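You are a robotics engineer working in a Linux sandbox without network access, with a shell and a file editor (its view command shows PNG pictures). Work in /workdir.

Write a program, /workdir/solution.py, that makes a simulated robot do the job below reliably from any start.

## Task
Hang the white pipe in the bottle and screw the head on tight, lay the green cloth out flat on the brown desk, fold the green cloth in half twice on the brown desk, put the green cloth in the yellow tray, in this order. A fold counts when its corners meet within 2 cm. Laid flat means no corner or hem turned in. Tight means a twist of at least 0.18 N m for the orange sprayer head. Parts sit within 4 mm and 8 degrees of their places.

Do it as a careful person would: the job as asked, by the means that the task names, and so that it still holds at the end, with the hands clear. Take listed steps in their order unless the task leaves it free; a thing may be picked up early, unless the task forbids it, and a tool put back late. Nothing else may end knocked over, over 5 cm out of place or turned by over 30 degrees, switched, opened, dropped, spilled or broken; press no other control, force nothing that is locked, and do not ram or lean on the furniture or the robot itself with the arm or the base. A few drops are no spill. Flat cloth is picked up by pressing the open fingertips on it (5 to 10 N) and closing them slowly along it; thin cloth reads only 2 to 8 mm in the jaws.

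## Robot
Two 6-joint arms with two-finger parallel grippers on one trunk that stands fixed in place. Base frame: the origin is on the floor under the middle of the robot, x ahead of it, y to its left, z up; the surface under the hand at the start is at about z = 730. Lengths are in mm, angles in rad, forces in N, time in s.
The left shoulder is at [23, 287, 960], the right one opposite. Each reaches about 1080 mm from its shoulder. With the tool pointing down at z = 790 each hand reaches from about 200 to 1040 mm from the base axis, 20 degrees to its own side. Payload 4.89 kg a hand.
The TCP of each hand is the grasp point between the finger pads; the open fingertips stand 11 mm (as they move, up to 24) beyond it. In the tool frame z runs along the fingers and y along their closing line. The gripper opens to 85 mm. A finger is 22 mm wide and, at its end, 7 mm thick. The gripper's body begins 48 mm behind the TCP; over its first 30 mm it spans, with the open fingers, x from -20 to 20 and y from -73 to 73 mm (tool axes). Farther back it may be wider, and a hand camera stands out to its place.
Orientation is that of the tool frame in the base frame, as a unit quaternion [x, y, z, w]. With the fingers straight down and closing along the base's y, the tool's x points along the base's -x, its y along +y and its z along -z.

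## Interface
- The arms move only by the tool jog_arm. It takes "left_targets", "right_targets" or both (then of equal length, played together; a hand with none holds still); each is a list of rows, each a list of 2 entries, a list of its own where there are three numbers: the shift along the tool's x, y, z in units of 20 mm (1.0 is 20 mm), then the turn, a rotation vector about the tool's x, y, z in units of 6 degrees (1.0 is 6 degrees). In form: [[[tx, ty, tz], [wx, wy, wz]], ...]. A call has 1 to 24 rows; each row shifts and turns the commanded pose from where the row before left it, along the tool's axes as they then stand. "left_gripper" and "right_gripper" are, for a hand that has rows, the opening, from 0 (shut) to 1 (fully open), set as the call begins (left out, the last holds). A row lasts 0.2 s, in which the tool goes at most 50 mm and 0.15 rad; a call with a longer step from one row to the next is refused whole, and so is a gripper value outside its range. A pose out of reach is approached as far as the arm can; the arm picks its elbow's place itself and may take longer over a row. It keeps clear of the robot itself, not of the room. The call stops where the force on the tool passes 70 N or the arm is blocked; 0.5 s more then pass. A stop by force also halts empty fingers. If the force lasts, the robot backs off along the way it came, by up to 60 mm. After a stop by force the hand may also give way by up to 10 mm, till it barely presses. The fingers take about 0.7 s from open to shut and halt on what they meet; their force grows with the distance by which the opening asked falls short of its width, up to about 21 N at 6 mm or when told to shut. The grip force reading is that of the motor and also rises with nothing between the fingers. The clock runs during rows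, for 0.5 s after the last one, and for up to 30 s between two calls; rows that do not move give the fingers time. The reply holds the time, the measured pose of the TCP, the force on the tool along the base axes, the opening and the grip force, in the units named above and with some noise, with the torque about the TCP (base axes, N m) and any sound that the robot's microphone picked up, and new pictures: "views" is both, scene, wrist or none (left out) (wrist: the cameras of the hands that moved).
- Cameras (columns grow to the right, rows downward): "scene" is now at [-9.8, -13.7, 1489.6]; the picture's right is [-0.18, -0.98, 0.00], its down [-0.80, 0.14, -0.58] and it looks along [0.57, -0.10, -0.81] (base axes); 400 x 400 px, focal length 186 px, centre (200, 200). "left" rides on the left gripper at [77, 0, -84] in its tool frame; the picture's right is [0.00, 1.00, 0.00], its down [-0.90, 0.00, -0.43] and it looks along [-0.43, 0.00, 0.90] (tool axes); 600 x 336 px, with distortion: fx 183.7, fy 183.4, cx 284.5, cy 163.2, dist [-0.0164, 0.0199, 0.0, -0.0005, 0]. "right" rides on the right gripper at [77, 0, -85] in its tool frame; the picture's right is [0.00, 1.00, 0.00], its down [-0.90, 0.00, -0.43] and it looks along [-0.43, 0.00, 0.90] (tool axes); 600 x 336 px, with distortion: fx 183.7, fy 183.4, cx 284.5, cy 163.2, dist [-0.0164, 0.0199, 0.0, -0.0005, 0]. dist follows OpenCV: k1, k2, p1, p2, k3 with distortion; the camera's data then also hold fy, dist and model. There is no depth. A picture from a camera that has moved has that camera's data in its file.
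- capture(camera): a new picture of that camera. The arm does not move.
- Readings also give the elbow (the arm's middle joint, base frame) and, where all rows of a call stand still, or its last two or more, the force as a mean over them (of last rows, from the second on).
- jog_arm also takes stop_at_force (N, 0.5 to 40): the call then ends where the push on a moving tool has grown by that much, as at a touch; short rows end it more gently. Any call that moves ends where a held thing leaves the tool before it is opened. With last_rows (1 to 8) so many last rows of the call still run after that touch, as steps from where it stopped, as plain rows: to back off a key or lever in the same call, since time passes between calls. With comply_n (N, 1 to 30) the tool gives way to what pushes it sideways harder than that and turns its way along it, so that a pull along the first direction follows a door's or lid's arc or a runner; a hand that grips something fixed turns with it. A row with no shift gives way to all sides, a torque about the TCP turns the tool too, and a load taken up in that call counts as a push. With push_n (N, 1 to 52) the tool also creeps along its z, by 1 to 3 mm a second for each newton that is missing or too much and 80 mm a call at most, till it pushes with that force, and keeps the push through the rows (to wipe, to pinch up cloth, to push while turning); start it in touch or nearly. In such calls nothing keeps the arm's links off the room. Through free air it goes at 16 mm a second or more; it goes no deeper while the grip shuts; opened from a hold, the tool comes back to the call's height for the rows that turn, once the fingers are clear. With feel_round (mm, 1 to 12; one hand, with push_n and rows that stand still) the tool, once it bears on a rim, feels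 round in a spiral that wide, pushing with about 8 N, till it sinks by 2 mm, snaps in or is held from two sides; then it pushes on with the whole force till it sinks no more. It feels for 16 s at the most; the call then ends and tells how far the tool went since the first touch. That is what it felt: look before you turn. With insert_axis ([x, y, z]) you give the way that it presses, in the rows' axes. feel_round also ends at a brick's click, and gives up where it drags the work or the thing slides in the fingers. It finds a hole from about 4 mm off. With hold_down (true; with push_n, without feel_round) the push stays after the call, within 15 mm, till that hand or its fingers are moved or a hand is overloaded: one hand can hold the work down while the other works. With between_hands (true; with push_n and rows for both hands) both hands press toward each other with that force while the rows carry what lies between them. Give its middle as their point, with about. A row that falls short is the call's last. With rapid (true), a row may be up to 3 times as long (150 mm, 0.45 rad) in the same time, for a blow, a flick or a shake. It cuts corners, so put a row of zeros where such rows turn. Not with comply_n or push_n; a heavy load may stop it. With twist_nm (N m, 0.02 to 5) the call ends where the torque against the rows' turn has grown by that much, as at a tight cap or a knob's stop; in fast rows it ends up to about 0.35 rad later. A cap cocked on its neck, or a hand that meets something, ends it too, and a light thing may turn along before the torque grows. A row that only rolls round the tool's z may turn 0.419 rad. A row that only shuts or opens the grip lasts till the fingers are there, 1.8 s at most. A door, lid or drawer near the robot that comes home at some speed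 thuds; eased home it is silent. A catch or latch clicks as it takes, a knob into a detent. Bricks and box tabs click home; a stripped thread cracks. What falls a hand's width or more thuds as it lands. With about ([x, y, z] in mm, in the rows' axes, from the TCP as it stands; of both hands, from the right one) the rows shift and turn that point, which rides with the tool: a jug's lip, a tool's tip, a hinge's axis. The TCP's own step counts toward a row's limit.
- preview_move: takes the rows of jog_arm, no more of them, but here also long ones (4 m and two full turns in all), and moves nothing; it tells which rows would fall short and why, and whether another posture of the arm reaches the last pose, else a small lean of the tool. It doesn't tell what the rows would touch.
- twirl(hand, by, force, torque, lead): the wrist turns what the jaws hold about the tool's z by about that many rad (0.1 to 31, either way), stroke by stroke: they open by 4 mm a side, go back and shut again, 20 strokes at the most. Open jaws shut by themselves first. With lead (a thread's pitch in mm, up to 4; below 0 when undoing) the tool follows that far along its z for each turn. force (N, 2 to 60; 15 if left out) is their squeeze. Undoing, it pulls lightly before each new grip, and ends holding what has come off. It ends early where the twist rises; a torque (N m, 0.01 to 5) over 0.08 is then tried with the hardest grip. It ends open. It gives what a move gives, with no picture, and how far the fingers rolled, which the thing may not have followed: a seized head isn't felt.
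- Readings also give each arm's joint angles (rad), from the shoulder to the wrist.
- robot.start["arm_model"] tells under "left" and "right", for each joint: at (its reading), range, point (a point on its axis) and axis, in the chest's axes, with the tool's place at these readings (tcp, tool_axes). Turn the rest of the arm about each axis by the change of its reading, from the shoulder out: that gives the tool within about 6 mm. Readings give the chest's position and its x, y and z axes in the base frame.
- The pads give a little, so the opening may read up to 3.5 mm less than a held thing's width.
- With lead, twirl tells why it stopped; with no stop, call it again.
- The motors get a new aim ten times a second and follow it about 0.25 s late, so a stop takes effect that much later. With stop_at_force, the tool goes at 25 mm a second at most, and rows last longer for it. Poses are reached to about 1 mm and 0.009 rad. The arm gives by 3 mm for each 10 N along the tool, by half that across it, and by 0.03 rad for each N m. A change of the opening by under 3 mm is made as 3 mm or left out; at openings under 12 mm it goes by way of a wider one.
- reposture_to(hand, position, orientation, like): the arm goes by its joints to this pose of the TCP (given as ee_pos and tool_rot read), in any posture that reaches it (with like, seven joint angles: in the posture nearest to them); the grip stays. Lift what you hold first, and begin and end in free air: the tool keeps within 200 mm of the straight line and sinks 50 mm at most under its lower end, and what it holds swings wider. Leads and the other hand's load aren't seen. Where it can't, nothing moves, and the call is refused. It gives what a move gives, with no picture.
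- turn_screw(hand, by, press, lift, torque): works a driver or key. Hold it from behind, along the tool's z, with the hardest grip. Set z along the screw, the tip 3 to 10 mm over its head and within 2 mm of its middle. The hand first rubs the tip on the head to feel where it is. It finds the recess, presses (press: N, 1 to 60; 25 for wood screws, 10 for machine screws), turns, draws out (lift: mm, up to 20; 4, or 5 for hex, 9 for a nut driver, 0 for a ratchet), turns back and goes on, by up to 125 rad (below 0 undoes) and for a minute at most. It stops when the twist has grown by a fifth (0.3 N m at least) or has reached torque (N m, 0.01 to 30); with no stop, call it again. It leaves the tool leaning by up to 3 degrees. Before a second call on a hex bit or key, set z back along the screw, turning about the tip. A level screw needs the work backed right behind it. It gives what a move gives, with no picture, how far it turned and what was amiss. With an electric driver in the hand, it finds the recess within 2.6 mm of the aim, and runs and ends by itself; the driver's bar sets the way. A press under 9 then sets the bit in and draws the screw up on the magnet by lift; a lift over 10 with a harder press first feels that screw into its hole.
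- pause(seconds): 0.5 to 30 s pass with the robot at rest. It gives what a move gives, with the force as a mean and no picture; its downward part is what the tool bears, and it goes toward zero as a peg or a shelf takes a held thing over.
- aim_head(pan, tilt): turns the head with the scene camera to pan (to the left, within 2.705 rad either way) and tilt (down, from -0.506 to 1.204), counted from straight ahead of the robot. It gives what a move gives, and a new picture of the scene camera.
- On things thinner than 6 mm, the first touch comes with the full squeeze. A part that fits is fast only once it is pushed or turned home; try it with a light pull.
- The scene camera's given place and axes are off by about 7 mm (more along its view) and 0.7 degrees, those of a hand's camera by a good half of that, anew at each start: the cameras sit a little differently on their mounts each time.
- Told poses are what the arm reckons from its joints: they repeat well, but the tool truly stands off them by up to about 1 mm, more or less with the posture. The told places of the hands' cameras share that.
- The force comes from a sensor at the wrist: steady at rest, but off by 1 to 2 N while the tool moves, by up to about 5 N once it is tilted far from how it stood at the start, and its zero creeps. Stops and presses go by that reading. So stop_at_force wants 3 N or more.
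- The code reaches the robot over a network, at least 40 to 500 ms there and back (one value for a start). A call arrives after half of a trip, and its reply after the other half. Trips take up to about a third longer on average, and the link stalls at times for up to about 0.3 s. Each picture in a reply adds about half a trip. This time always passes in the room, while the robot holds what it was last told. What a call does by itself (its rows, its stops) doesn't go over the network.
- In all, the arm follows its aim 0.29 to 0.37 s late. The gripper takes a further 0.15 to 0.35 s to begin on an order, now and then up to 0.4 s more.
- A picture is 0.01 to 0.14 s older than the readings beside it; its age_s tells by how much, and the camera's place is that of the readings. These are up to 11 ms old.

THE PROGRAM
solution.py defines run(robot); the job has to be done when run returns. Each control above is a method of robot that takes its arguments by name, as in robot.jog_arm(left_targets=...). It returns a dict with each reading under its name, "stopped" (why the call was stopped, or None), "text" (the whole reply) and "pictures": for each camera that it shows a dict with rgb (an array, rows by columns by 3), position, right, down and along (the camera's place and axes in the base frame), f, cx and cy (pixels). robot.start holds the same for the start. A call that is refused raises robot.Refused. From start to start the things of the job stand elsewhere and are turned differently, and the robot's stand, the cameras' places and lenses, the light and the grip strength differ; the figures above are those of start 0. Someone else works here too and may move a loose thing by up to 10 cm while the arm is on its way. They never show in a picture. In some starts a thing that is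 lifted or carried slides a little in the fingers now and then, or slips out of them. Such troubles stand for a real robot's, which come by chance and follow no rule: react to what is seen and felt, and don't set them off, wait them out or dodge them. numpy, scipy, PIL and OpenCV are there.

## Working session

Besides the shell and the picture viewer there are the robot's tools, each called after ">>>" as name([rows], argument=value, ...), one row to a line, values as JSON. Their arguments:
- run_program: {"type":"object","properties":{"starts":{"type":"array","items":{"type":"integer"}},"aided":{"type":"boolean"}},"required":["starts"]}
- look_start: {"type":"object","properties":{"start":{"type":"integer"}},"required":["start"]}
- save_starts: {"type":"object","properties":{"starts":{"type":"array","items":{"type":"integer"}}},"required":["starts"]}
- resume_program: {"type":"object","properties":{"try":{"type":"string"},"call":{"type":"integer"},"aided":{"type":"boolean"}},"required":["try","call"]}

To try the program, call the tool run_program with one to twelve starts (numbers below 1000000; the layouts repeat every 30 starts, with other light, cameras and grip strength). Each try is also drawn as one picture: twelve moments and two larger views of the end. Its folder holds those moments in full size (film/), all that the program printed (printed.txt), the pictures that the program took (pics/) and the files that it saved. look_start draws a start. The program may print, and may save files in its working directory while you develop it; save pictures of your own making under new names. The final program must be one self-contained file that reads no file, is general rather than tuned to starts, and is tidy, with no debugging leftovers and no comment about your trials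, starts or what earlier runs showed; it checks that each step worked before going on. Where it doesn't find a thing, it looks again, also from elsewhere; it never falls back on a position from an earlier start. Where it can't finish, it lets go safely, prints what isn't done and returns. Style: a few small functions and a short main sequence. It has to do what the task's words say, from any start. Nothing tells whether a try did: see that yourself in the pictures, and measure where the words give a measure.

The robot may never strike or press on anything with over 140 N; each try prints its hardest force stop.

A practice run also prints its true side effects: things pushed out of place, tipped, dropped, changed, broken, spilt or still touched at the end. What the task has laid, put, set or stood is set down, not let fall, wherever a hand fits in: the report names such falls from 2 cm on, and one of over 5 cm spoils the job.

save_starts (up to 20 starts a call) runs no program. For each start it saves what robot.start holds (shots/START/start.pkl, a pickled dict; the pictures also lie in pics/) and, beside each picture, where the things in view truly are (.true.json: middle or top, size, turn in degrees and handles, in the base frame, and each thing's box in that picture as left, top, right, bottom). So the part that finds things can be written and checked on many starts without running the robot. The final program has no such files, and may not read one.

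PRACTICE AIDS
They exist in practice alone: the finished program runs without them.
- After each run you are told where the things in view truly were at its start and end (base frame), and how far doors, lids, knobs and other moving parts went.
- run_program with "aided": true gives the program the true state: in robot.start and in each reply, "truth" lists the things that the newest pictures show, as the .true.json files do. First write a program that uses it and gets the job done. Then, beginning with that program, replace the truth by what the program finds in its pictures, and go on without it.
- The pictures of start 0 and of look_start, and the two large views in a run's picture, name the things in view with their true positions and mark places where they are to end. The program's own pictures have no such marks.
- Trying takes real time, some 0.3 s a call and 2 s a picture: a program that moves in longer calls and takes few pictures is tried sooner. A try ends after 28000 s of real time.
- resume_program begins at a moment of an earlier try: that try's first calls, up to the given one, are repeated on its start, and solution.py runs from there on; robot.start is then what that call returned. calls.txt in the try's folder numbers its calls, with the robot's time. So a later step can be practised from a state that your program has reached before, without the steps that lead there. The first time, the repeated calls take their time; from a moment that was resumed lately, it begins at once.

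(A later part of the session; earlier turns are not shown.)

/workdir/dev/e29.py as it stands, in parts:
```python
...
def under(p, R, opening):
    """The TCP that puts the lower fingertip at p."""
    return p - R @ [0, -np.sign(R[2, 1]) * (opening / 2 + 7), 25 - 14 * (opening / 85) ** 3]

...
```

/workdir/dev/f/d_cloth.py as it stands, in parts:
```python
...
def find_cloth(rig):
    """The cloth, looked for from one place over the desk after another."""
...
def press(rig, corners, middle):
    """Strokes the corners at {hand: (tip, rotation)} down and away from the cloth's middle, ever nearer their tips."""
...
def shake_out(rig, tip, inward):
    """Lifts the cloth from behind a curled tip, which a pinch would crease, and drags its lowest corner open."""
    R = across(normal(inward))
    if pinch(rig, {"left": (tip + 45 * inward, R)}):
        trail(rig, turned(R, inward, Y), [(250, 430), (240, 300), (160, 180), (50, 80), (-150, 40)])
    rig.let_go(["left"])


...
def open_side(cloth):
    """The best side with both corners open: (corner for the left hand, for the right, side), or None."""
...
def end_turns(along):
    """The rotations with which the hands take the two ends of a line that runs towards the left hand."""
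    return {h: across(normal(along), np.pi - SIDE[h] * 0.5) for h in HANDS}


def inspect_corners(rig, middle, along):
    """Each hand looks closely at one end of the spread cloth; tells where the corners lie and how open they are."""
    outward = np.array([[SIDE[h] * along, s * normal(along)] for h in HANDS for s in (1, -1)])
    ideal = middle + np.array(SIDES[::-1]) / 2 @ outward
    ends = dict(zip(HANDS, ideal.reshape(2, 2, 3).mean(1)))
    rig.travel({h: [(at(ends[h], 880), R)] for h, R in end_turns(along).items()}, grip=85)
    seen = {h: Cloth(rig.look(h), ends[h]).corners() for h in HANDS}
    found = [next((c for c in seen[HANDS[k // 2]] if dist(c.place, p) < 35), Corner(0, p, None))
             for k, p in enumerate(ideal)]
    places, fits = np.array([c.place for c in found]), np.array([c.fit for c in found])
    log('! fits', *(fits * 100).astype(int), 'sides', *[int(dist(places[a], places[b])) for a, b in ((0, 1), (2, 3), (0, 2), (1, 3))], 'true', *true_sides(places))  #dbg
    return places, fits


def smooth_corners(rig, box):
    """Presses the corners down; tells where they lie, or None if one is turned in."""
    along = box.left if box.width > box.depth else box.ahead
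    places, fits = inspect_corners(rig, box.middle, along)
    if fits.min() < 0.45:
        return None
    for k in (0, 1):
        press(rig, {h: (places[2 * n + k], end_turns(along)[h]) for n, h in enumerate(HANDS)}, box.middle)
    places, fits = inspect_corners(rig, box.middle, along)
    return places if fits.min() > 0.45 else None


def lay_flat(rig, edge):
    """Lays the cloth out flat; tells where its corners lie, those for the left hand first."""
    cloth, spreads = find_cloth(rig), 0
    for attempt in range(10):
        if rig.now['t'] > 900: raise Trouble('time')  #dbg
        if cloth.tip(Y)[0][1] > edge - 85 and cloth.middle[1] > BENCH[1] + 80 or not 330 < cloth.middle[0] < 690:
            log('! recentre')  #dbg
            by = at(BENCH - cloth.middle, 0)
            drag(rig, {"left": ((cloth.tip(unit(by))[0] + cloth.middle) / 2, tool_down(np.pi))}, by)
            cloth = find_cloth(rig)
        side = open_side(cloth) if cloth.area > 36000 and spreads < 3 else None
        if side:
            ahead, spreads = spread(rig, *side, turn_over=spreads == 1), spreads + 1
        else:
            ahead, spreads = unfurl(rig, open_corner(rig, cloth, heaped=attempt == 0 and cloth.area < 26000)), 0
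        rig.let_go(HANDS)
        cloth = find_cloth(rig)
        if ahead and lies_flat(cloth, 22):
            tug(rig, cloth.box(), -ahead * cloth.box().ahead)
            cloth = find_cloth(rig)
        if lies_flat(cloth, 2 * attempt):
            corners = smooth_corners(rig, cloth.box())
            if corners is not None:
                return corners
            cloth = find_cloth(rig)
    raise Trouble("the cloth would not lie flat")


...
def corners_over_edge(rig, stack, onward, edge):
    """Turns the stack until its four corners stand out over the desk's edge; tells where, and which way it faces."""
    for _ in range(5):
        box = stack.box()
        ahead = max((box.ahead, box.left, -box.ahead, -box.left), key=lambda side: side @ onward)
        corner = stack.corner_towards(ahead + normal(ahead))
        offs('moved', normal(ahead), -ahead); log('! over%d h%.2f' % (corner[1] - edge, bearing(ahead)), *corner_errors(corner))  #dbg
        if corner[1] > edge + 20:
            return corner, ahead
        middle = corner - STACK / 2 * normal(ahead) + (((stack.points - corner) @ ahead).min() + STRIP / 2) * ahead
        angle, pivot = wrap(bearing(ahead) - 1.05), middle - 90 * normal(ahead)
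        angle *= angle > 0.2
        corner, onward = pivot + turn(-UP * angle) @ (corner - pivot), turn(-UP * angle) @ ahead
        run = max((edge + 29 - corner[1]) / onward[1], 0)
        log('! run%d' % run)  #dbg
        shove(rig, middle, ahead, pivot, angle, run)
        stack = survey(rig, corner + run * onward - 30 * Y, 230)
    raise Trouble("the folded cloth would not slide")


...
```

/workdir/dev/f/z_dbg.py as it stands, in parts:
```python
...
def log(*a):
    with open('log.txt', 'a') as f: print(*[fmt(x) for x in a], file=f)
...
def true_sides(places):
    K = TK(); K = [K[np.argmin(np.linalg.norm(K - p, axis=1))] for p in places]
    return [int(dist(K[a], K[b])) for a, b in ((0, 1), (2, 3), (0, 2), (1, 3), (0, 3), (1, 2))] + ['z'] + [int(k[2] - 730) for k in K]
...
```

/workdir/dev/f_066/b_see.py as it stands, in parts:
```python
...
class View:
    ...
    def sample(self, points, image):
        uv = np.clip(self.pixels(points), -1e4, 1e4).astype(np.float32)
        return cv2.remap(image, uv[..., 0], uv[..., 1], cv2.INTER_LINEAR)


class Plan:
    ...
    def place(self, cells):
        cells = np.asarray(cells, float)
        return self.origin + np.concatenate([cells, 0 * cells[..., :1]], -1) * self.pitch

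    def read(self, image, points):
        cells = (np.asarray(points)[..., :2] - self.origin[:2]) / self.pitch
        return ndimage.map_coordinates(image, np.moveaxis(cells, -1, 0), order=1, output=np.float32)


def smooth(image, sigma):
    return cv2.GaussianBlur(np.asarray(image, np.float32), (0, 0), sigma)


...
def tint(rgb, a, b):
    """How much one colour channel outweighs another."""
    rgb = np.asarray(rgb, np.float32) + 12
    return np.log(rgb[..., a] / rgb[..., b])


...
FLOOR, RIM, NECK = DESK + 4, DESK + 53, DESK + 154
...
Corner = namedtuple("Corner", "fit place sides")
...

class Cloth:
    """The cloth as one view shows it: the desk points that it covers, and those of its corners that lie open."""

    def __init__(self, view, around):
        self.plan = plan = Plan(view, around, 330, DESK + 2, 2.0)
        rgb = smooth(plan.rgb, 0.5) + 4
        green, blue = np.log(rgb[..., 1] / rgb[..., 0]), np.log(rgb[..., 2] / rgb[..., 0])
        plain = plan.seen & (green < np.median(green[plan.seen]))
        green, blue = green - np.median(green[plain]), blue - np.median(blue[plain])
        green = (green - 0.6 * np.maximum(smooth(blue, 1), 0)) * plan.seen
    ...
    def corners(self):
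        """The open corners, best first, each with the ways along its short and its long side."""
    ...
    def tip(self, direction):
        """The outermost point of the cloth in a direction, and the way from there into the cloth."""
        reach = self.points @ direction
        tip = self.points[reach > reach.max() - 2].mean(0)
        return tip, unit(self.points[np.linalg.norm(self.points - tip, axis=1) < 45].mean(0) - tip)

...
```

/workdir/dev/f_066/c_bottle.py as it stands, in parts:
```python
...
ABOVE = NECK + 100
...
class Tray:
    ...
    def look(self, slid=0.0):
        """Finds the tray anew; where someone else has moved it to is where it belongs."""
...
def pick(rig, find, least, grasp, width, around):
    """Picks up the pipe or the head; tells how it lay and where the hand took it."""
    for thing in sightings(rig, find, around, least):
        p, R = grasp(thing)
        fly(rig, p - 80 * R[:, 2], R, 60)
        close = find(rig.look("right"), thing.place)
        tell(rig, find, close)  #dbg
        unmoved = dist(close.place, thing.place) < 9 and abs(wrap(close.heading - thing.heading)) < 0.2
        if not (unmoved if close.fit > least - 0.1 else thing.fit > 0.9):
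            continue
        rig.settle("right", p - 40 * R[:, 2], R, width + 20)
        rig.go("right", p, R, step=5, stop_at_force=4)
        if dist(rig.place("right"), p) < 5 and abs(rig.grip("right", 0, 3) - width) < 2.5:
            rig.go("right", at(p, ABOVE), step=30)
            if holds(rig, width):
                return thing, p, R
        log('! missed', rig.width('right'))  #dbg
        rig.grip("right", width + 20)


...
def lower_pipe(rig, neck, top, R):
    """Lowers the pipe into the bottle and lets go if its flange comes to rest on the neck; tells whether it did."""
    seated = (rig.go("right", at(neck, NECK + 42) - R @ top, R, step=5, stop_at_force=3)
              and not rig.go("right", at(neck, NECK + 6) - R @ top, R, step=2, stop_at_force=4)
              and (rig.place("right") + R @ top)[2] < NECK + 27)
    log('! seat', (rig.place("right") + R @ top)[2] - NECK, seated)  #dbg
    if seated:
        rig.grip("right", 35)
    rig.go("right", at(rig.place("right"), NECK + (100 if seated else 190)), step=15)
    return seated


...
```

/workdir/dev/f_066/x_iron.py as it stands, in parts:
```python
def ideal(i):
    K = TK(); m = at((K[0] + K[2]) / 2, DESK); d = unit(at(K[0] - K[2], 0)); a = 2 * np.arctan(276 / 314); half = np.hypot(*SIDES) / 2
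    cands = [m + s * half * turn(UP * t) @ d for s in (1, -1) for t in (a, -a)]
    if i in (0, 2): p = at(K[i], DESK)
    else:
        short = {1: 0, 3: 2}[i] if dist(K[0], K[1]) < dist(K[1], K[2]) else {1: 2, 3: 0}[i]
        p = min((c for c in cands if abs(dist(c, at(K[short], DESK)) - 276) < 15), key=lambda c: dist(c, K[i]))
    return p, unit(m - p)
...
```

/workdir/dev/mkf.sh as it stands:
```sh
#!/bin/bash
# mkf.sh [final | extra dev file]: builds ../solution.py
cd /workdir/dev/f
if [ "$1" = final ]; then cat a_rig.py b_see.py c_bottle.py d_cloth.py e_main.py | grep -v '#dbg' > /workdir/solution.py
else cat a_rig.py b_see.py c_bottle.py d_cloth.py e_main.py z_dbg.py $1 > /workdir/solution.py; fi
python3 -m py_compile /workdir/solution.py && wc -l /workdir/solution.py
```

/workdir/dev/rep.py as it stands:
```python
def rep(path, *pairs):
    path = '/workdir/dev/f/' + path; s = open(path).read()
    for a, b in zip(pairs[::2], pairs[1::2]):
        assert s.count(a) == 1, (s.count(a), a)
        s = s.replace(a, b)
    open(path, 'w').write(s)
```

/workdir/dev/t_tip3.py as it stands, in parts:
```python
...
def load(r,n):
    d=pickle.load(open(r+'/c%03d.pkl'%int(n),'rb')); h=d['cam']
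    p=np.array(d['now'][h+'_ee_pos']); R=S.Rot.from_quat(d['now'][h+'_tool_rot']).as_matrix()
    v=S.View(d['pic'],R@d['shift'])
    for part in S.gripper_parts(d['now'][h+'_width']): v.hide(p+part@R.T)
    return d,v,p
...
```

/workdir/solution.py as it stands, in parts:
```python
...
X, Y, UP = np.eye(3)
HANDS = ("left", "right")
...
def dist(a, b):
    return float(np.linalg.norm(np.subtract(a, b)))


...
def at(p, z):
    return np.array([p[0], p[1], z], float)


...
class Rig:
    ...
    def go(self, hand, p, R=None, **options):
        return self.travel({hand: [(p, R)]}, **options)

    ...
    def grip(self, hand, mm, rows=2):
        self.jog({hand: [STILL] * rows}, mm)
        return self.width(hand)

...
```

```bash
cd /workdir/dev; cp -r f f_067; python3 - <<'E'
exec(open('/workdir/dev/rep.py').read())
rep('c_bottle.py',
'''        if dist(rig.place("right"), p) < 5 and abs(rig.grip("right", 0, 3) - width) < 2.5:
            rig.go("right", at(p, ABOVE), step=30)
''','''        if dist(rig.place("right"), p) < 5 and abs(rig.grip("right", 0, 3) - width) < 2.5:
            p = rig.place("right")
            rig.go("right", at(p, ABOVE), step=30)
''',
'[2] < NECK + 27)','[2] < NECK + 23)')
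rep('b_see.py',
'''class Cloth:
''','''def missing_tip(view, corner):
    """How far from a corner's point, along both sides together, the green begins; far if the tip is tucked under."""
    grid = np.mgrid[-14:45:0.5, -14:45:0.5].transpose(1, 2, 0)
    green = tint(smooth(view.sample(corner.place + 2 * UP + grid @ corner.sides, view.rgb), 2), 1, 0)
    green -= np.median(green[(grid.min(2) < -6) & (grid.max(2) < 15)])
    shown = (green > green[grid.min(2) > 14].mean() / 4) & (grid.min(2) > -4)
    return np.sort(np.where(shown, grid.sum(2), 99), None)[30]


class Cloth:
''')
rep('d_cloth.py',
'''    """Each hand looks closely at one end of the spread cloth; tells where the corners lie and how open they are."""
''','''    """Each hand looks closely at one end of the spread cloth; tells where the corners lie and how blunt they are."""
''',
'''    seen = {h: Cloth(rig.look(h), ends[h]).corners() for h in HANDS}
    found = [next((c for c in seen[HANDS[k // 2]] if dist(c.place, p) < 35), Corner(0, p, None))
             for k, p in enumerate(ideal)]
    places, fits = np.array([c.place for c in found]), np.array([c.fit for c in found])
    log('! fits', *(fits * 100).astype(int), 'sides', *[int(dist(places[a], places[b])) for a, b in ((0, 1), (2, 3), (0, 2), (1, 3))], 'true', *true_sides(places))  #dbg
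    return places, fits


def smooth_corners(rig, box):
    """Presses the corners down; tells where they lie, or None if one is turned in."""
    along = box.left if box.width > box.depth else box.ahead
    places, fits = inspect_corners(rig, box.middle, along)
    if fits.min() < 0.45:
        return None
    for k in (0, 1):
        press(rig, {h: (places[2 * n + k], end_turns(along)[h]) for n, h in enumerate(HANDS)}, box.middle)
    places, fits = inspect_corners(rig, box.middle, along)
    return places if fits.min() > 0.45 else None
''','''    places, blunt = [], []
    for hand, pair in zip(HANDS, ideal.reshape(2, 2, 3)):
        view = rig.look(hand)
        seen = [c for c in Cloth(view, ends[hand]).corners() if c.fit > 0.45]
        for point in pair:
            corner = next((c for c in seen if dist(c.place, point) < 35), None)
            if corner is None:
                log('! nocorner')  #dbg
                return None, np.inf
            places.append(corner.place)
            blunt.append(missing_tip(view, corner))
    log('! blunt', *np.array(blunt).astype(int), 'true', *true_sides(np.array(places)))  #dbg
    return np.array(places), max(blunt)


def smooth_corners(rig, box, slack):
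    """Presses the corners down; tells where they lie, or None if one is turned in."""
    along = box.left if box.width > box.depth else box.ahead
    places, _ = inspect_corners(rig, box.middle, along)
    if places is None:
        return None
    for k in (0, 1):
        press(rig, {h: (places[2 * n + k], end_turns(along)[h]) for n, h in enumerate(HANDS)}, box.middle)
    places, blunt = inspect_corners(rig, box.middle, along)
    return places if blunt < 16.7 + slack else None
''',
'smooth_corners(rig, cloth.box())','smooth_corners(rig, cloth.box(), max(attempt - 6, 0))',
'''        side = open_side(cloth) if''','''        if attempt and cloth.area < 20000:
            log('! bundled')  #dbg
            shake_out(rig, *cloth.tip(-Y))
            cloth = find_cloth(rig)
        side = open_side(cloth) if''',
'''    for _ in range(5):
        box = stack.box()''','''    for attempt in range(5):
        box = stack.box()''',
'''/ onward[1], 0)
''','''/ onward[1], 0) + 6 * attempt
''')
E
./mkf.sh final; cp ../solution.py /workdir/dev/cur.py
cat > t_tip4.py <<'E'
import sys,re,pickle,numpy as np
sys.path.insert(0,'/workdir/dev'); import cur as S, t_tip3 as T
T.S=S
for st in (422,434,430,400):
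    r='/workdir/runs/067_start%d'%st
    for n in re.findall(r'#(\d+) capture \w+ inspect_corners',open(r+'/log.txt').read()):
        d,v,p=T.load(r,n); K=np.array(d['truth']['green cloth']['own_corners'])
        for c in S.Cloth(v,p).corners()[:2]:
            print(st,n,'%.2f'%c.fit,S.missing_tip(v,c),int(np.linalg.norm(K-c.place,axis=1).min()),end=' | ')
        print()
E
python3 t_tip4.py; grep -n "def true_sides" -A6 f/z_dbg.py; sed -n 60,99p f/z_dbg.py
```

```text
1380 /workdir/solution.py
422 220 0.85 10.5 3 | 422 220 0.84 8.0 127 | 
422 221 0.77 13.5 9 | 422 221 0.70 10.5 4 | 
422 243 0.85 9.5 2 | 422 243 0.84 8.5 127 | 
422 244 0.82 10.5 4 | 422 244 0.82 9.0 3 | 
434 260 0.86 6.5 127 | 434 260 0.85 7.0 10 | 
434 261 0.74 9.0 3 | 434 261 0.50 6.5 22 | 
434 283 0.86 6.5 126 | 434 283 0.86 7.5 125 | 
434 284 0.78 8.0 4 | 434 284 0.73 17.5 23 | 
430 229 0.85 7.5 3 | 430 229 0.52 3.5 4 | 
430 230 0.87 8.5 3 | 430 230 0.77 16.0 22 | 
430 252 0.85 8.5 3 | 430 252 0.82 11.5 9 | 
430 253 0.87 8.5 2 | 430 253 0.85 8.5 11 | 
400 198 0.84 9.5 6 | 400 198 0.73 15.0 9 | 
400 199 0.88 9.0 3 | 400 199 0.77 9.5 6 | 
400 221 0.86 9.0 7 | 400 221 0.82 10.5 3 | 
400 222 0.87 8.0 2 | 400 222 0.80 9.0 5 | 
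60:def true_sides(places):
61-    K = TK(); K = [K[np.argmin(np.linalg.norm(K - p, axis=1))] for p in places]
62-    return [int(dist(K[a], K[b])) for a, b in ((0, 1), (2, 3), (0, 2), (1, 3), (0, 3), (1, 2))] + ['z'] + [int(k[2] - 730) for k in K]
63-@safe
64-def corner_errors(*ps):
65-    K = TK(); return ['%d,%d' % tuple((p - K[np.linalg.norm(K - p, axis=1) < 40].mean(0))[:2]) if (np.linalg.norm(K - p, axis=1) < 40).any() else '?' for p in ps]
66-@safe
def true_sides(places):
    K = TK(); K = [K[np.argmin(np.linalg.norm(K - p, axis=1))] for p in places]
    return [int(dist(K[a], K[b])) for a, b in ((0, 1), (2, 3), (0, 2), (1, 3), (0, 3), (1, 2))] + ['z'] + [int(k[2] - 730) for k in K]
@safe
def corner_errors(*ps):
    K = TK(); return ['%d,%d' % tuple((p - K[np.linalg.norm(K - p, axis=1) < 40].mean(0))[:2]) if (np.linalg.norm(K - p, axis=1) < 40).any() else '?' for p in ps]
@safe
def offs(tag, f, side):
    K = TK(); m = K.mean(0); worst = max(dist(K[i], K[j]) for i, j in combinations(range(4), 2))
    log('!', tag, 'max%d' % worst, *(['%d/%d/%d' % ((k - m) @ f, (k - m) @ side, k[2] - 730) for k in K] if tag != 'END' else []), 't%d' % (G['spy'].truth['green cloth']['top_z'] - 730))
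ONCE = 0
@safe
def droop(edge):
    K = TK(); return ' '.join('%d/%d' % (k[1] - edge, k[2] - 730) for k in K if k[1] > edge - 60)
def true_edge():
    t = G['spy'].truth.get('brown desk'); return t['top'][1] + 600 if t else 0
@safe
def in_tray():
    T = G['spy'].truth; t = T['yellow tray']; R = turn(-UP * np.radians(t['yaw']))
    log('! in', *['%d,%d,%d' % tuple(R @ (np.array(q) - at(t['centre'], 734))) for q in T['green cloth']['corners']])
def tell(rig, find, thing):
    kind = find.__name__[5:]; T = rig.robot.truth
    t = T.get({'tray': 'yellow tray', 'pipe': 'suction pipe', 'head': 'orange sprayer head', 'bottle': 'small bottle'}[kind])
    if not t: return log('! %s%d' % (kind[0], thing.fit * 100))
    c, a = at(t['centre'], DESK), np.radians(t['yaw'])
    if kind == 'pipe': c = c + 62.5 * way(thing.heading)
    if kind == 'head': c = c + 14.5 * way(a)
    log('! %s%d/%.0f' % (kind[0], thing.fit * 100, dist(c, thing.place)))
@safe
def pressed(rig, corners, middle, inset):
    K = TK()
    if len(corners) == 1:
        e = unit(at(corners['left'][0] - middle, 0)); offs('pr%d' % inset, e, normal(-e))
    else:
        out = []
        for h, (tip, R) in corners.items():
            k = K[np.argmin(np.linalg.norm(K - tip, axis=1))]; out.append('%d/%d' % ((k - tip) @ unit(at(middle - tip, 0)), k[2] - DESK))
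        log('! pr%d' % inset, *out)
def VAR(n=2): return int(abs(G['spy'].start['pictures']['left']['position'][0]) * 10 + G['spy'].start['right_ee_pos'][1] * 10) % n
def LAST(): return (-64, 30, 0.55)
```

```bash
cd /workdir/dev; sed -i 's/corners()\[:2\]/corners()[:4]/; s/(422,434,430,400)/(422,)/' t_tip4.py; python3 t_tip4.py; awk 'length>120 && !/#dbg/' f/[a-e]_*.py; cd /workdir/tmp; python3 ../dev/mock.py 2>&1 | tail -3; cd ../dev; ./mkf.sh final; cp ../solution.py final_068.py; grep -n "log(\|dbg" ../solution.py
```

```text
422 220 0.85 10.5 3 | 422 220 0.84 8.0 127 | 422 220 0.82 7.0 112 | 422 220 0.77 18.0 24 | 
422 221 0.77 13.5 9 | 422 221 0.70 10.5 4 | 422 221 0.68 1.0 132 | 422 221 0.67 1.0 133 | 
422 243 0.85 9.5 2 | 422 243 0.84 8.5 127 | 422 243 0.84 6.0 111 | 422 243 0.74 17.0 24 | 
422 244 0.82 10.5 4 | 422 244 0.82 9.0 3 | 422 244 0.74 -2.0 71 | 422 244 0.67 1.0 133 | 
! slant0.00
! bite34/0
lost sight of the cloth
1380 /workdir/solution.py
290:    return np.log(rgb[..., a] / rgb[..., b])
328:    light = np.log(smooth(view.rgb.mean(2), 0.6) + 8)
393:    pale = smooth(tint(plan.rgb, 2, 0) + 0.5 * np.log(plan.rgb[..., 2] + 12), 0.8)
414:    light = np.log(smooth(plan.rgb[..., 2], 0.7) + 12)
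431:    pale = smooth(tint(view.rgb, 2, 0) + np.log(view.rgb[..., 2] + 12.0), 0.6)
471:        green, blue = np.log(rgb[..., 1] / rgb[..., 0]), np.log(rgb[..., 2] / rgb[..., 0])
```

>>> run_program(starts=[600,601,602,603,604,605,606,607,608,609,610,611])

```text
start 600: the program ran to its end; ended at 701 s after 341 calls; force stops 0; side effects: none; picture: runs/068_start600/film.png
truly, at the start (base frame, mm): small bottle middle [513.0, -252.0, 809.0], turned 88.0 degrees; suction pipe middle [563.0, -395.0, 741.0], turned 88.0 degrees; orange sprayer head middle [613.0, -270.0, 764.0], turned 88.0 degrees; green cloth middle [594.0, 196.0, 753.0], its own corners [[619.0, 189.0, 734.0], [629.0, 97.0, 747.0], [576.0, 127.0, 737.0], [641.0, 296.0, 732.0]], 19% lying open; brown desk top [613.0, -95.0, 730.0], turned -90.0 degrees; round tray top [566.0, -333.0, 734.0], turned 88.0 degrees; yellow tray middle [566.0, -333.0, 756.0], turned 88.0 degrees
truly, at the end (base frame, mm): small bottle middle [512.0, -256.0, 809.0], turned 89.0 degrees; orange sprayer head middle [527.0, -260.0, 902.0], turned 163.0 degrees; green cloth middle [574.0, -362.0, 738.0], its own corners [[659.0, -311.0, 743.0], [654.0, -312.0, 747.0], [657.0, -311.0, 735.0], [658.0, -310.0, 737.0]], 26% lying open; brown desk top [613.0, -95.0, 730.0], turned -90.0 degrees; round tray top [568.0, -335.0, 734.0], turned 90.0 degrees; yellow tray middle [568.0, -335.0, 756.0], turned 90.0 degrees

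start 601: the program ran to its end; ended at 663 s after 330 calls; force stops 0; side effects: none; picture: runs/068_start601/film.png
truly, at the start (base frame, mm): small bottle middle [596.0, -223.0, 809.0], turned 64.0 degrees; suction pipe middle [582.0, -373.0, 741.0], turned 64.0 degrees; orange sprayer head middle [679.0, -281.0, 764.0], turned 64.0 degrees; green cloth middle [634.0, 144.0, 752.0], its own corners [[660.0, 129.0, 731.0], [658.0, 44.0, 746.0], [577.0, 119.0, 761.0], [695.0, 241.0, 732.0]], 22% lying open; brown desk top [713.0, -145.0, 730.0], turned -90.0 degrees; round tray top [610.0, -319.0, 734.0], turned 64.0 degrees; yellow tray middle [610.0, -319.0, 756.0], turned 64.0 degrees
truly, at the end (base frame, mm): small bottle middle [593.0, -229.0, 809.0], turned 63.0 degrees; orange sprayer head middle [608.0, -233.0, 902.0], turned 165.0 degrees; green cloth middle [602.0, -351.0, 740.0], its own corners [[698.0, -332.0, 740.0], [693.0, -331.0, 743.0], [698.0, -324.0, 735.0], [699.0, -325.0, 737.0]], 26% lying open; brown desk top [713.0, -145.0, 730.0], turned -90.0 degrees; round tray top [605.0, -323.0, 734.0], turned 62.0 degrees; yellow tray middle [605.0, -323.0, 756.0], turned 62.0 degrees

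start 602: the program ran to its end; ended at 672 s after 319 calls; force stops 0; side effects: none; picture: runs/068_start602/film.png
truly, at the start (base frame, mm): small bottle middle [401.0, -266.0, 809.0], turned 163.0 degrees; suction pipe middle [552.0, -256.0, 741.0], turned 163.0 degrees; orange sprayer head middle [446.0, -175.0, 764.0], turned 163.0 degrees; green cloth middle [540.0, 185.0, 749.0], its own corners [[590.0, 203.0, 732.0], [637.0, 119.0, 758.0], [498.0, 191.0, 731.0], [552.0, 293.0, 738.0]], 27% lying open; brown desk top [613.0, -45.0, 730.0], turned -90.0 degrees; round tray top [494.0, -237.0, 734.0], turned 163.0 degrees; yellow tray middle [494.0, -237.0, 756.0], turned 163.0 degrees
truly, at the end (base frame, mm): small bottle middle [401.0, -265.0, 809.0], turned 161.0 degrees; orange sprayer head middle [388.0, -257.0, 902.0], turned -31.0 degrees; green cloth middle [515.0, -228.0, 743.0], its own corners [[475.0, -142.0, 736.0], [472.0, -146.0, 735.0], [470.0, -147.0, 744.0], [473.0, -144.0, 737.0]], 23% lying open; brown desk top [613.0, -45.0, 730.0], turned -90.0 degrees; round tray top [495.0, -237.0, 734.0], turned 163.0 degrees; yellow tray middle [495.0, -237.0, 756.0], turned 163.0 degrees

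start 603: the program ran to its end; ended at 1956 s after 803 calls; force stops 0; side effects: none; picture: runs/068_start603/film.png
truly, at the start (base frame, mm): small bottle middle [558.0, -317.0, 809.0], turned 136.0 degrees; suction pipe middle [698.0, -376.0, 741.0], turned 136.0 degrees; orange sprayer head middle [638.0, -255.0, 764.0], turned 136.0 degrees; green cloth middle [583.0, 212.0, 752.0], its own corners [[627.0, 195.0, 731.0], [616.0, 111.0, 741.0], [529.0, 259.0, 733.0], [650.0, 283.0, 731.0]], 23% lying open; brown desk top [663.0, -95.0, 730.0], turned -90.0 degrees; round tray top [654.0, -333.0, 734.0], turned 136.0 degrees; yellow tray middle [654.0, -333.0, 756.0], turned 136.0 degrees
truly, at the end (base frame, mm): small bottle middle [557.0, -314.0, 809.0], turned 134.0 degrees; orange sprayer head middle [543.0, -307.0, 902.0], turned -27.0 degrees; green cloth middle [670.0, -342.0, 740.0], its own corners [[669.0, -238.0, 738.0], [656.0, -247.0, 735.0], [674.0, -247.0, 749.0], [665.0, -245.0, 742.0]], 27% lying open; brown desk top [663.0, -95.0, 730.0], turned -90.0 degrees; round tray top [651.0, -332.0, 734.0], turned 134.0 degrees

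start 604: the program ran to its end; ended at 1000 s after 405 calls; force stops 0; side effects: none; picture: runs/068_start604/film.png
truly, at the start (base frame, mm): small bottle middle [617.0, -131.0, 809.0], turned 142.0 degrees; suction pipe middle [762.0, -175.0, 741.0], turned 142.0 degrees; orange sprayer head middle [690.0, -62.0, 764.0], turned 142.0 degrees; green cloth middle [713.0, 280.0, 752.0], its own corners [[749.0, 276.0, 732.0], [725.0, 177.0, 756.0], [671.0, 238.0, 731.0], [751.0, 386.0, 732.0]], 20% lying open; brown desk top [713.0, 5.0, 730.0], turned -90.0 degrees; round tray top [714.0, -137.0, 734.0], turned 142.0 degrees; yellow tray middle [714.0, -137.0, 756.0], turned 142.0 degrees
truly, at the end (base frame, mm): small bottle middle [613.0, -127.0, 809.0], turned 140.0 degrees; orange sprayer head middle [599.0, -121.0, 902.0], turned -23.0 degrees; green cloth middle [730.0, -145.0, 740.0], its own corners [[731.0, -42.0, 738.0], [727.0, -42.0, 739.0], [728.0, -49.0, 741.0], [724.0, -57.0, 746.0]], 27% lying open; brown desk top [713.0, 5.0, 730.0], turned -90.0 degrees; round tray top [710.0, -136.0, 734.0], turned 140.0 degrees

start 605: the program ran to its end; ended at 640 s after 317 calls; force stops 0; side effects: none; picture: runs/068_start605/film.png
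truly, at the start (base frame, mm): small bottle middle [686.0, -351.0, 809.0], turned -155.0 degrees; suction pipe middle [792.0, -243.0, 741.0], turned -155.0 degrees; orange sprayer head middle [658.0, -254.0, 764.0], turned -155.0 degrees; green cloth middle [691.0, 148.0, 754.0], its own corners [[717.0, 156.0, 735.0], [756.0, 76.0, 739.0], [649.0, 138.0, 787.0], [696.0, 270.0, 731.0]], 23% lying open; brown desk top [713.0, -145.0, 730.0], turned -90.0 degrees; round tray top [736.0, -268.0, 734.0], turned -155.0 degrees; yellow tray middle [736.0, -268.0, 756.0], turned -155.0 degrees
truly, at the end (base frame, mm): small bottle middle [684.0, -349.0, 809.0], turned -154.0 degrees; orange sprayer head middle [672.0, -340.0, 902.0], turned -37.0 degrees; green cloth middle [754.0, -249.0, 738.0], its own corners [[660.0, -218.0, 740.0], [663.0, -220.0, 741.0], [661.0, -215.0, 735.0], [660.0, -215.0, 737.0]], 27% lying open; brown desk top [713.0, -145.0, 730.0], turned -90.0 degrees; round tray top [734.0, -266.0, 734.0], turned -155.0 degrees

start 606: the program ran to its end; ended at 676 s after 319 calls; force stops 0; side effects: none; picture: runs/068_start606/film.png
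truly, at the start (base frame, mm): small bottle middle [437.0, -352.0, 809.0], turned -162.0 degrees; suction pipe middle [555.0, -257.0, 741.0], turned -162.0 degrees; orange sprayer head middle [421.0, -253.0, 764.0], turned -162.0 degrees; green cloth middle [584.0, 294.0, 752.0], its own corners [[612.0, 296.0, 731.0], [642.0, 221.0, 745.0], [592.0, 204.0, 731.0], [602.0, 397.0, 731.0]], 20% lying open; brown desk top [613.0, -45.0, 730.0], turned -90.0 degrees; round tray top [496.0, -275.0, 734.0], turned -162.0 degrees; yellow tray middle [496.0, -275.0, 756.0], turned -162.0 degrees
truly, at the end (base frame, mm): small bottle middle [433.0, -350.0, 809.0], turned -164.0 degrees; orange sprayer head middle [421.0, -340.0, 902.0], turned -38.0 degrees; green cloth middle [512.0, -252.0, 740.0], its own corners [[428.0, -208.0, 735.0], [428.0, -205.0, 741.0], [423.0, -210.0, 743.0], [427.0, -210.0, 745.0]], 26% lying open; brown desk top [613.0, -45.0, 730.0], turned -90.0 degrees; round tray top [491.0, -273.0, 734.0], turned -163.0 degrees; yellow tray middle [491.0, -273.0, 756.0], turned -163.0 degrees

start 607: the program ran to its end; ended at 668 s after 317 calls; force stops 0; side effects: none; picture: runs/068_start607/film.png
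truly, at the start (base frame, mm): small bottle middle [754.0, -464.0, 809.0], turned -93.0 degrees; suction pipe middle [706.0, -320.0, 741.0], turned -93.0 degrees; orange sprayer head middle [654.0, -444.0, 764.0], turned -93.0 degrees; green cloth middle [571.0, 212.0, 749.0], its own corners [[601.0, 203.0, 731.0], [627.0, 126.0, 739.0], [527.0, 196.0, 766.0], [609.0, 335.0, 732.0]], 23% lying open; brown desk top [663.0, -45.0, 730.0], turned -90.0 degrees; round tray top [702.0, -382.0, 734.0], turned -93.0 degrees; yellow tray middle [702.0, -382.0, 756.0], turned -93.0 degrees
truly, at the end (base frame, mm): small bottle middle [748.0, -461.0, 809.0], turned -95.0 degrees; orange sprayer head middle [761.0, -470.0, 902.0], turned 143.0 degrees; green cloth middle [694.0, -351.0, 738.0], its own corners [[628.0, -421.0, 739.0], [632.0, -420.0, 747.0], [623.0, -420.0, 735.0], [621.0, -422.0, 737.0]], 27% lying open; brown desk top [663.0, -45.0, 730.0], turned -90.0 degrees; round tray top [700.0, -377.0, 734.0], turned -94.0 degrees

start 608: the program ran to its end; ended at 714 s after 344 calls; force stops 0; side effects: none; picture: runs/068_start608/film.png
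truly, at the start (base frame, mm): small bottle middle [666.0, -435.0, 809.0], turned -93.0 degrees; suction pipe middle [618.0, -291.0, 741.0], turned -93.0 degrees; orange sprayer head middle [567.0, -415.0, 764.0], turned -93.0 degrees; green cloth middle [707.0, 222.0, 753.0], its own corners [[738.0, 220.0, 731.0], [760.0, 141.0, 742.0], [659.0, 180.0, 755.0], [739.0, 330.0, 732.0]], 21% lying open; brown desk top [713.0, -45.0, 730.0], turned -90.0 degrees; round tray top [615.0, -352.0, 734.0], turned -93.0 degrees; yellow tray middle [615.0, -352.0, 756.0], turned -93.0 degrees
truly, at the end (base frame, mm): small bottle middle [666.0, -434.0, 809.0], turned -93.0 degrees; suction pipe middle [665.0, -434.0, 823.0], turned -43.0 degrees; orange sprayer head middle [679.0, -443.0, 902.0], turned 144.0 degrees; green cloth middle [606.0, -329.0, 741.0], its own corners [[532.0, -391.0, 738.0], [536.0, -389.0, 745.0], [532.0, -399.0, 735.0], [533.0, -395.0, 737.0]], 25% lying open; brown desk top [713.0, -45.0, 730.0], turned -90.0 degrees; round tray top [615.0, -351.0, 734.0], turned -93.0 degrees

start 609: the program ran to its end; ended at 622 s after 308 calls; force stops 0; side effects: none; picture: runs/068_start609/film.png
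truly, at the start (base frame, mm): small bottle middle [610.0, -424.0, 809.0], turned 165.0 degrees; suction pipe middle [761.0, -407.0, 741.0], turned 165.0 degrees; orange sprayer head middle [651.0, -331.0, 764.0], turned 165.0 degrees; green cloth middle [602.0, 219.0, 749.0], its own corners [[633.0, 225.0, 731.0], [660.0, 147.0, 740.0], [547.0, 193.0, 748.0], [613.0, 328.0, 731.0]], 22% lying open; brown desk top [613.0, -45.0, 730.0], turned -90.0 degrees; round tray top [702.0, -391.0, 734.0], turned 165.0 degrees; yellow tray middle [702.0, -391.0, 756.0], turned 165.0 degrees
truly, at the end (base frame, mm): small bottle middle [611.0, -425.0, 809.0], turned 164.0 degrees; suction pipe middle [611.0, -426.0, 823.0], turned -68.0 degrees; orange sprayer head middle [598.0, -417.0, 902.0], turned -34.0 degrees; green cloth middle [731.0, -390.0, 740.0], its own corners [[680.0, -308.0, 739.0], [681.0, -313.0, 741.0], [675.0, -306.0, 735.0], [681.0, -302.0, 736.0]], 26% lying open; brown desk top [613.0, -45.0, 730.0], turned -90.0 degrees; round tray top [702.0, -390.0, 734.0], turned 165.0 degrees

start 610: the program ran to its end; ended at 780 s after 351 calls; force stops 0; side effects: none; picture: runs/068_start610/film.png
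truly, at the start (base frame, mm): small bottle middle [441.0, -398.0, 809.0], turned 150.0 degrees; suction pipe middle [590.0, -422.0, 741.0], turned 150.0 degrees; orange sprayer head middle [504.0, -319.0, 764.0], turned 150.0 degrees; green cloth middle [635.0, 299.0, 753.0], its own corners [[689.0, 287.0, 731.0], [678.0, 207.0, 761.0], [588.0, 330.0, 731.0], [693.0, 386.0, 735.0]], 25% lying open; brown desk top [663.0, 5.0, 730.0], turned -90.0 degrees; round tray top [537.0, -390.0, 734.0], turned 150.0 degrees; yellow tray middle [537.0, -390.0, 756.0], turned 150.0 degrees
truly, at the end (base frame, mm): small bottle middle [433.0, -395.0, 809.0], turned 154.0 degrees; suction pipe middle [433.0, -394.0, 823.0], turned -61.0 degrees; orange sprayer head middle [420.0, -388.0, 902.0], turned -29.0 degrees; green cloth middle [556.0, -397.0, 741.0], its own corners [[533.0, -305.0, 743.0], [533.0, -305.0, 741.0], [533.0, -300.0, 736.0], [530.0, -302.0, 735.0]], 26% lying open; brown desk top [663.0, 5.0, 730.0], turned -90.0 degrees; round tray top [531.0, -389.0, 734.0], turned 149.0 degrees

start 611: the program ran to its end; ended at 629 s after 314 calls; force stops 0; side effects: none; picture: runs/068_start611/film.png
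truly, at the start (base frame, mm): small bottle middle [690.0, -290.0, 809.0], turned -34.0 degrees; suction pipe middle [543.0, -256.0, 741.0], turned -34.0 degrees; orange sprayer head middle [622.0, -364.0, 764.0], turned -34.0 degrees; green cloth middle [595.0, 271.0, 751.0], its own corners [[631.0, 279.0, 733.0], [664.0, 188.0, 757.0], [586.0, 191.0, 731.0], [611.0, 375.0, 732.0]], 21% lying open; brown desk top [663.0, 5.0, 730.0], turned -90.0 degrees; round tray top [593.0, -291.0, 734.0], turned -34.0 degrees; yellow tray middle [593.0, -291.0, 756.0], turned -34.0 degrees
truly, at the end (base frame, mm): small bottle middle [689.0, -285.0, 809.0], turned -35.0 degrees; suction pipe middle [688.0, -284.0, 823.0], turned 24.0 degrees; orange sprayer head middle [703.0, -292.0, 902.0], turned 154.0 degrees; green cloth middle [571.0, -284.0, 742.0], its own corners [[578.0, -378.0, 740.0], [574.0, -374.0, 744.0], [579.0, -378.0, 735.0], [576.0, -382.0, 736.0]], 26% lying open; brown desk top [663.0, 5.0, 730.0], turned -90.0 degrees; round tray top [592.0, -286.0, 734.0], turned -34.0 degrees; yellow tray middle [592.0, -286.0, 756.0], turned -34.0 degrees
```

```bash
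cd /workdir/runs; for d in 068_start*; do echo $d $(cat $d/printed.txt); done; ls 068_start603; python3 - <<'E'
import numpy as np, itertools
C={600:[[659,-311,743],[654,-312,747],[657,-311,735],[658,-310,737]],
601:[[698,-332,740],[693,-331,743],[698,-324,735],[699,-325,737]],
602:[[475,-142,736],[472,-146,735],[470,-147,744],[473,-144,737]],
603:[[669,-238,738],[656,-247,735],[674,-247,749],[665,-245,742]],
604:[[731,-42,738],[727,-42,739],[728,-49,741],[724,-57,746]],
605:[[660,-218,740],[663,-220,741],[661,-215,735],[660,-215,737]],
606:[[428,-208,735],[428,-205,741],[423,-210,743],[427,-210,745]],
607:[[628,-421,739],[632,-420,747],[623,-420,735],[621,-422,737]],
608:[[532,-391,738],[536,-389,745],[532,-399,735],[533,-395,737]],
609:[[680,-308,739],[681,-313,741],[675,-306,735],[681,-302,736]],
610:[[533,-305,743],[533,-305,741],[533,-300,736],[530,-302,735]],
611:[[578,-378,740],[574,-374,744],[579,-378,735],[576,-382,736]]}
for k,v in C.items(): print(k, round(max(np.linalg.norm(np.subtract(a,b)) for a,b in itertools.combinations(v,2)),1))
E
cat /workdir/dev/t_fin.py; head -5 068_start603/calls.txt; ls 068_start603/pics | wc -l
```

```text
068_start600
068_start601
068_start602
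068_start603
068_start604
068_start605
068_start606
068_start607
068_start608
068_start609
068_start610
068_start611
calls.txt
film
film.png
pics
printed.txt
solution.py
600 12.4
601 11.7
602 10.7
603 22.8
604 18.4
605 8.1
606 10.2
607 15.0
608 14.7
609 12.1
610 9.1
611 11.5
"""t_fin.py run/start last_n half scale cols: top views of the last cloth pictures of an unaided run"""
import sys,glob,json,numpy as np,cv2
sys.path.insert(0,'/workdir/dev'); import final_066 as S
from PIL import Image
half,scale,cols=int(sys.argv[1]),float(sys.argv[2]),int(sys.argv[3]); tiles=[]
for spec in sys.argv[4:]:
    run,start,sel=spec.split('/')
    fs=sorted(glob.glob(f'/workdir/runs/{run}_start{start}/pics/*.png'))
    if ':' in sel: a,b=sel.split(':'); fs=fs[int(a):int(b) if b else None]
    else: fs=[f for f in fs if f.split('/')[-1].split('_')[0] in sel.split(',')]
    for f in fs:
        j=json.load(open(f[:-4]+'.json')); j=j.get('camera',j) if isinstance(j.get('camera'),dict) else j
        j['rgb']=np.array(Image.open(f).convert('RGB')); v=S.View(j)
        c=v.eye+v.axes[2]*(730-v.eye[2])/v.axes[2][2]
        try:
            cl=S.Cloth(v,c); m=cl.middle; b=cl.box(); t='%dx%d g%d '%(b.depth,b.width,cl.gap())+' '.join('%d'%(k.fit*100) for k in cl.corners())
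        except Exception as e: m=c; t=''
        p=S.Plan(v,m,half,732,1/scale); im=np.ascontiguousarray(np.clip(p.rgb[::-1,::-1]*1.3,0,255).astype(np.uint8))
        cv2.putText(im,start+' '+f.split('/')[-1][:5]+' '+t,(3,14),0,0.45,(255,255,255),1); tiles.append(im)
while len(tiles)%cols: tiles.append(0*tiles[0])
Image.fromarray(np.vstack([np.hstack(tiles[i:i+cols]) for i in range(0,len(tiles),cols)])).save('/workdir/tmp/m.png')
1 3.7 s jog_arm
2 5.6 s jog_arm
3 6.7 s jog_arm
4 7.0 s capture
5 9.4 s jog_arm
192
```

View /workdir/runs/068_start603/film.png

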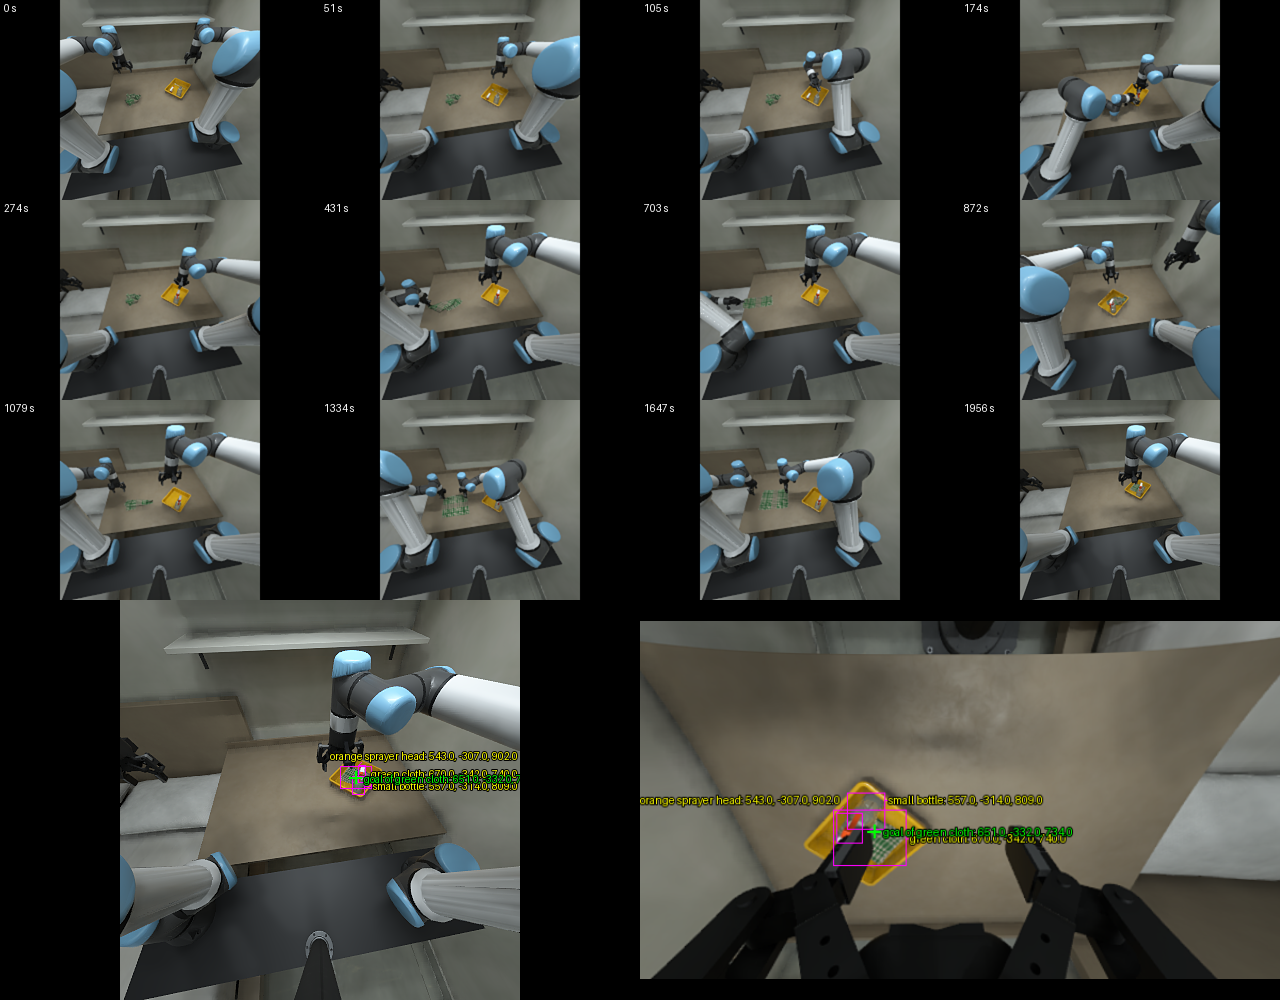

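```bash
cd /workdir/dev; sed -i 's/final_066/final_068/' t_fin.py; ls ../runs/068_start603/pics | grep png | tr '\n' ' ' | cut -c1-1500; echo; grep -n capture ../runs/068_start603/calls.txt | awk '{printf "%s ",$2}'; echo; python3 t_fin.py 200 0.6 7 068/603/18:53
```

```text
000_left.png 000_right.png 000_scene.png 005_right.png 008_right.png 023_right.png 027_right.png 031_right.png 035_right.png 039_right.png 049_right.png 056_left.png 060_left.png 065_left.png 078_right.png 082_right.png 085_right.png 089_right.png 100_right.png 164_right.png 166_left.png 169_left.png 172_left.png 178_left.png 188_right.png 202_right.png 207_right.png 222_right.png 228_right.png 242_right.png 248_right.png 265_left.png 267_left.png 287_left.png 289_left.png 298_left.png 300_left.png 301_right.png 324_left.png 325_right.png 341_left.png 362_left.png 371_left.png 378_left.png 381_right.png 394_right.png 397_left.png 423_left.png 431_left.png 455_right.png 458_left.png 460_left.png 467_left.png 477_left.png 479_left.png 481_left.png 492_left.png 494_left.png 496_left.png 507_left.png 509_left.png 512_left.png 523_left.png 532_right.png 545_right.png 560_left.png 568_left.png 581_left.png 599_left.png 617_left.png 619_left.png 627_left.png 635_right.png 649_right.png 663_left.png 665_left.png 674_right.png 687_right.png 702_left.png 719_left.png 721_left.png 729_left.png 732_left.png 733_right.png 755_left.png 756_right.png 773_left.png 793_left.png 801_left.png 808_left.png 811_right.png 824_right.png 827_left.png 852_left.png 858_right.png 870_right.png 

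7.0 10.8 32.6 39.4 47.5 52.5 59.8 76.8 87.3 91.2 95.1 121.2 129.2 134.2 138.7 157.2 278.0 281.2 286.8 289.4 303.1 327.1 361.3 378.5 416.6 434.3 469.5 486.3 525.8 527.9 576.8 578.9 597.7 601.6 602.7 650.1 651.2 690.2 731.8 752.8 766.4 770.6 796.4 802.2 867.4 882.1 949.2 955.4 958.1 971.3 1001.1 1003.5 1006.6 1036.4 1038.9 1041.7 1074.5 1077.0 1079.6 1113.5 1138.7 1171.4 1204.5 1223.2 1257.5 1306.9 1355.7 1357.8 1376.3 1401.8 1437.8 1477.8 1479.9 1505.7 1539.8 1573.7 1622.1 1624.2 1642.9 1646.9 1648.0 1695.7 1696.9 1737.4 1779.8 1800.5 1815.1 1819.2 1844.6 1850.3 1915.4 1925.4 1952.9 
```

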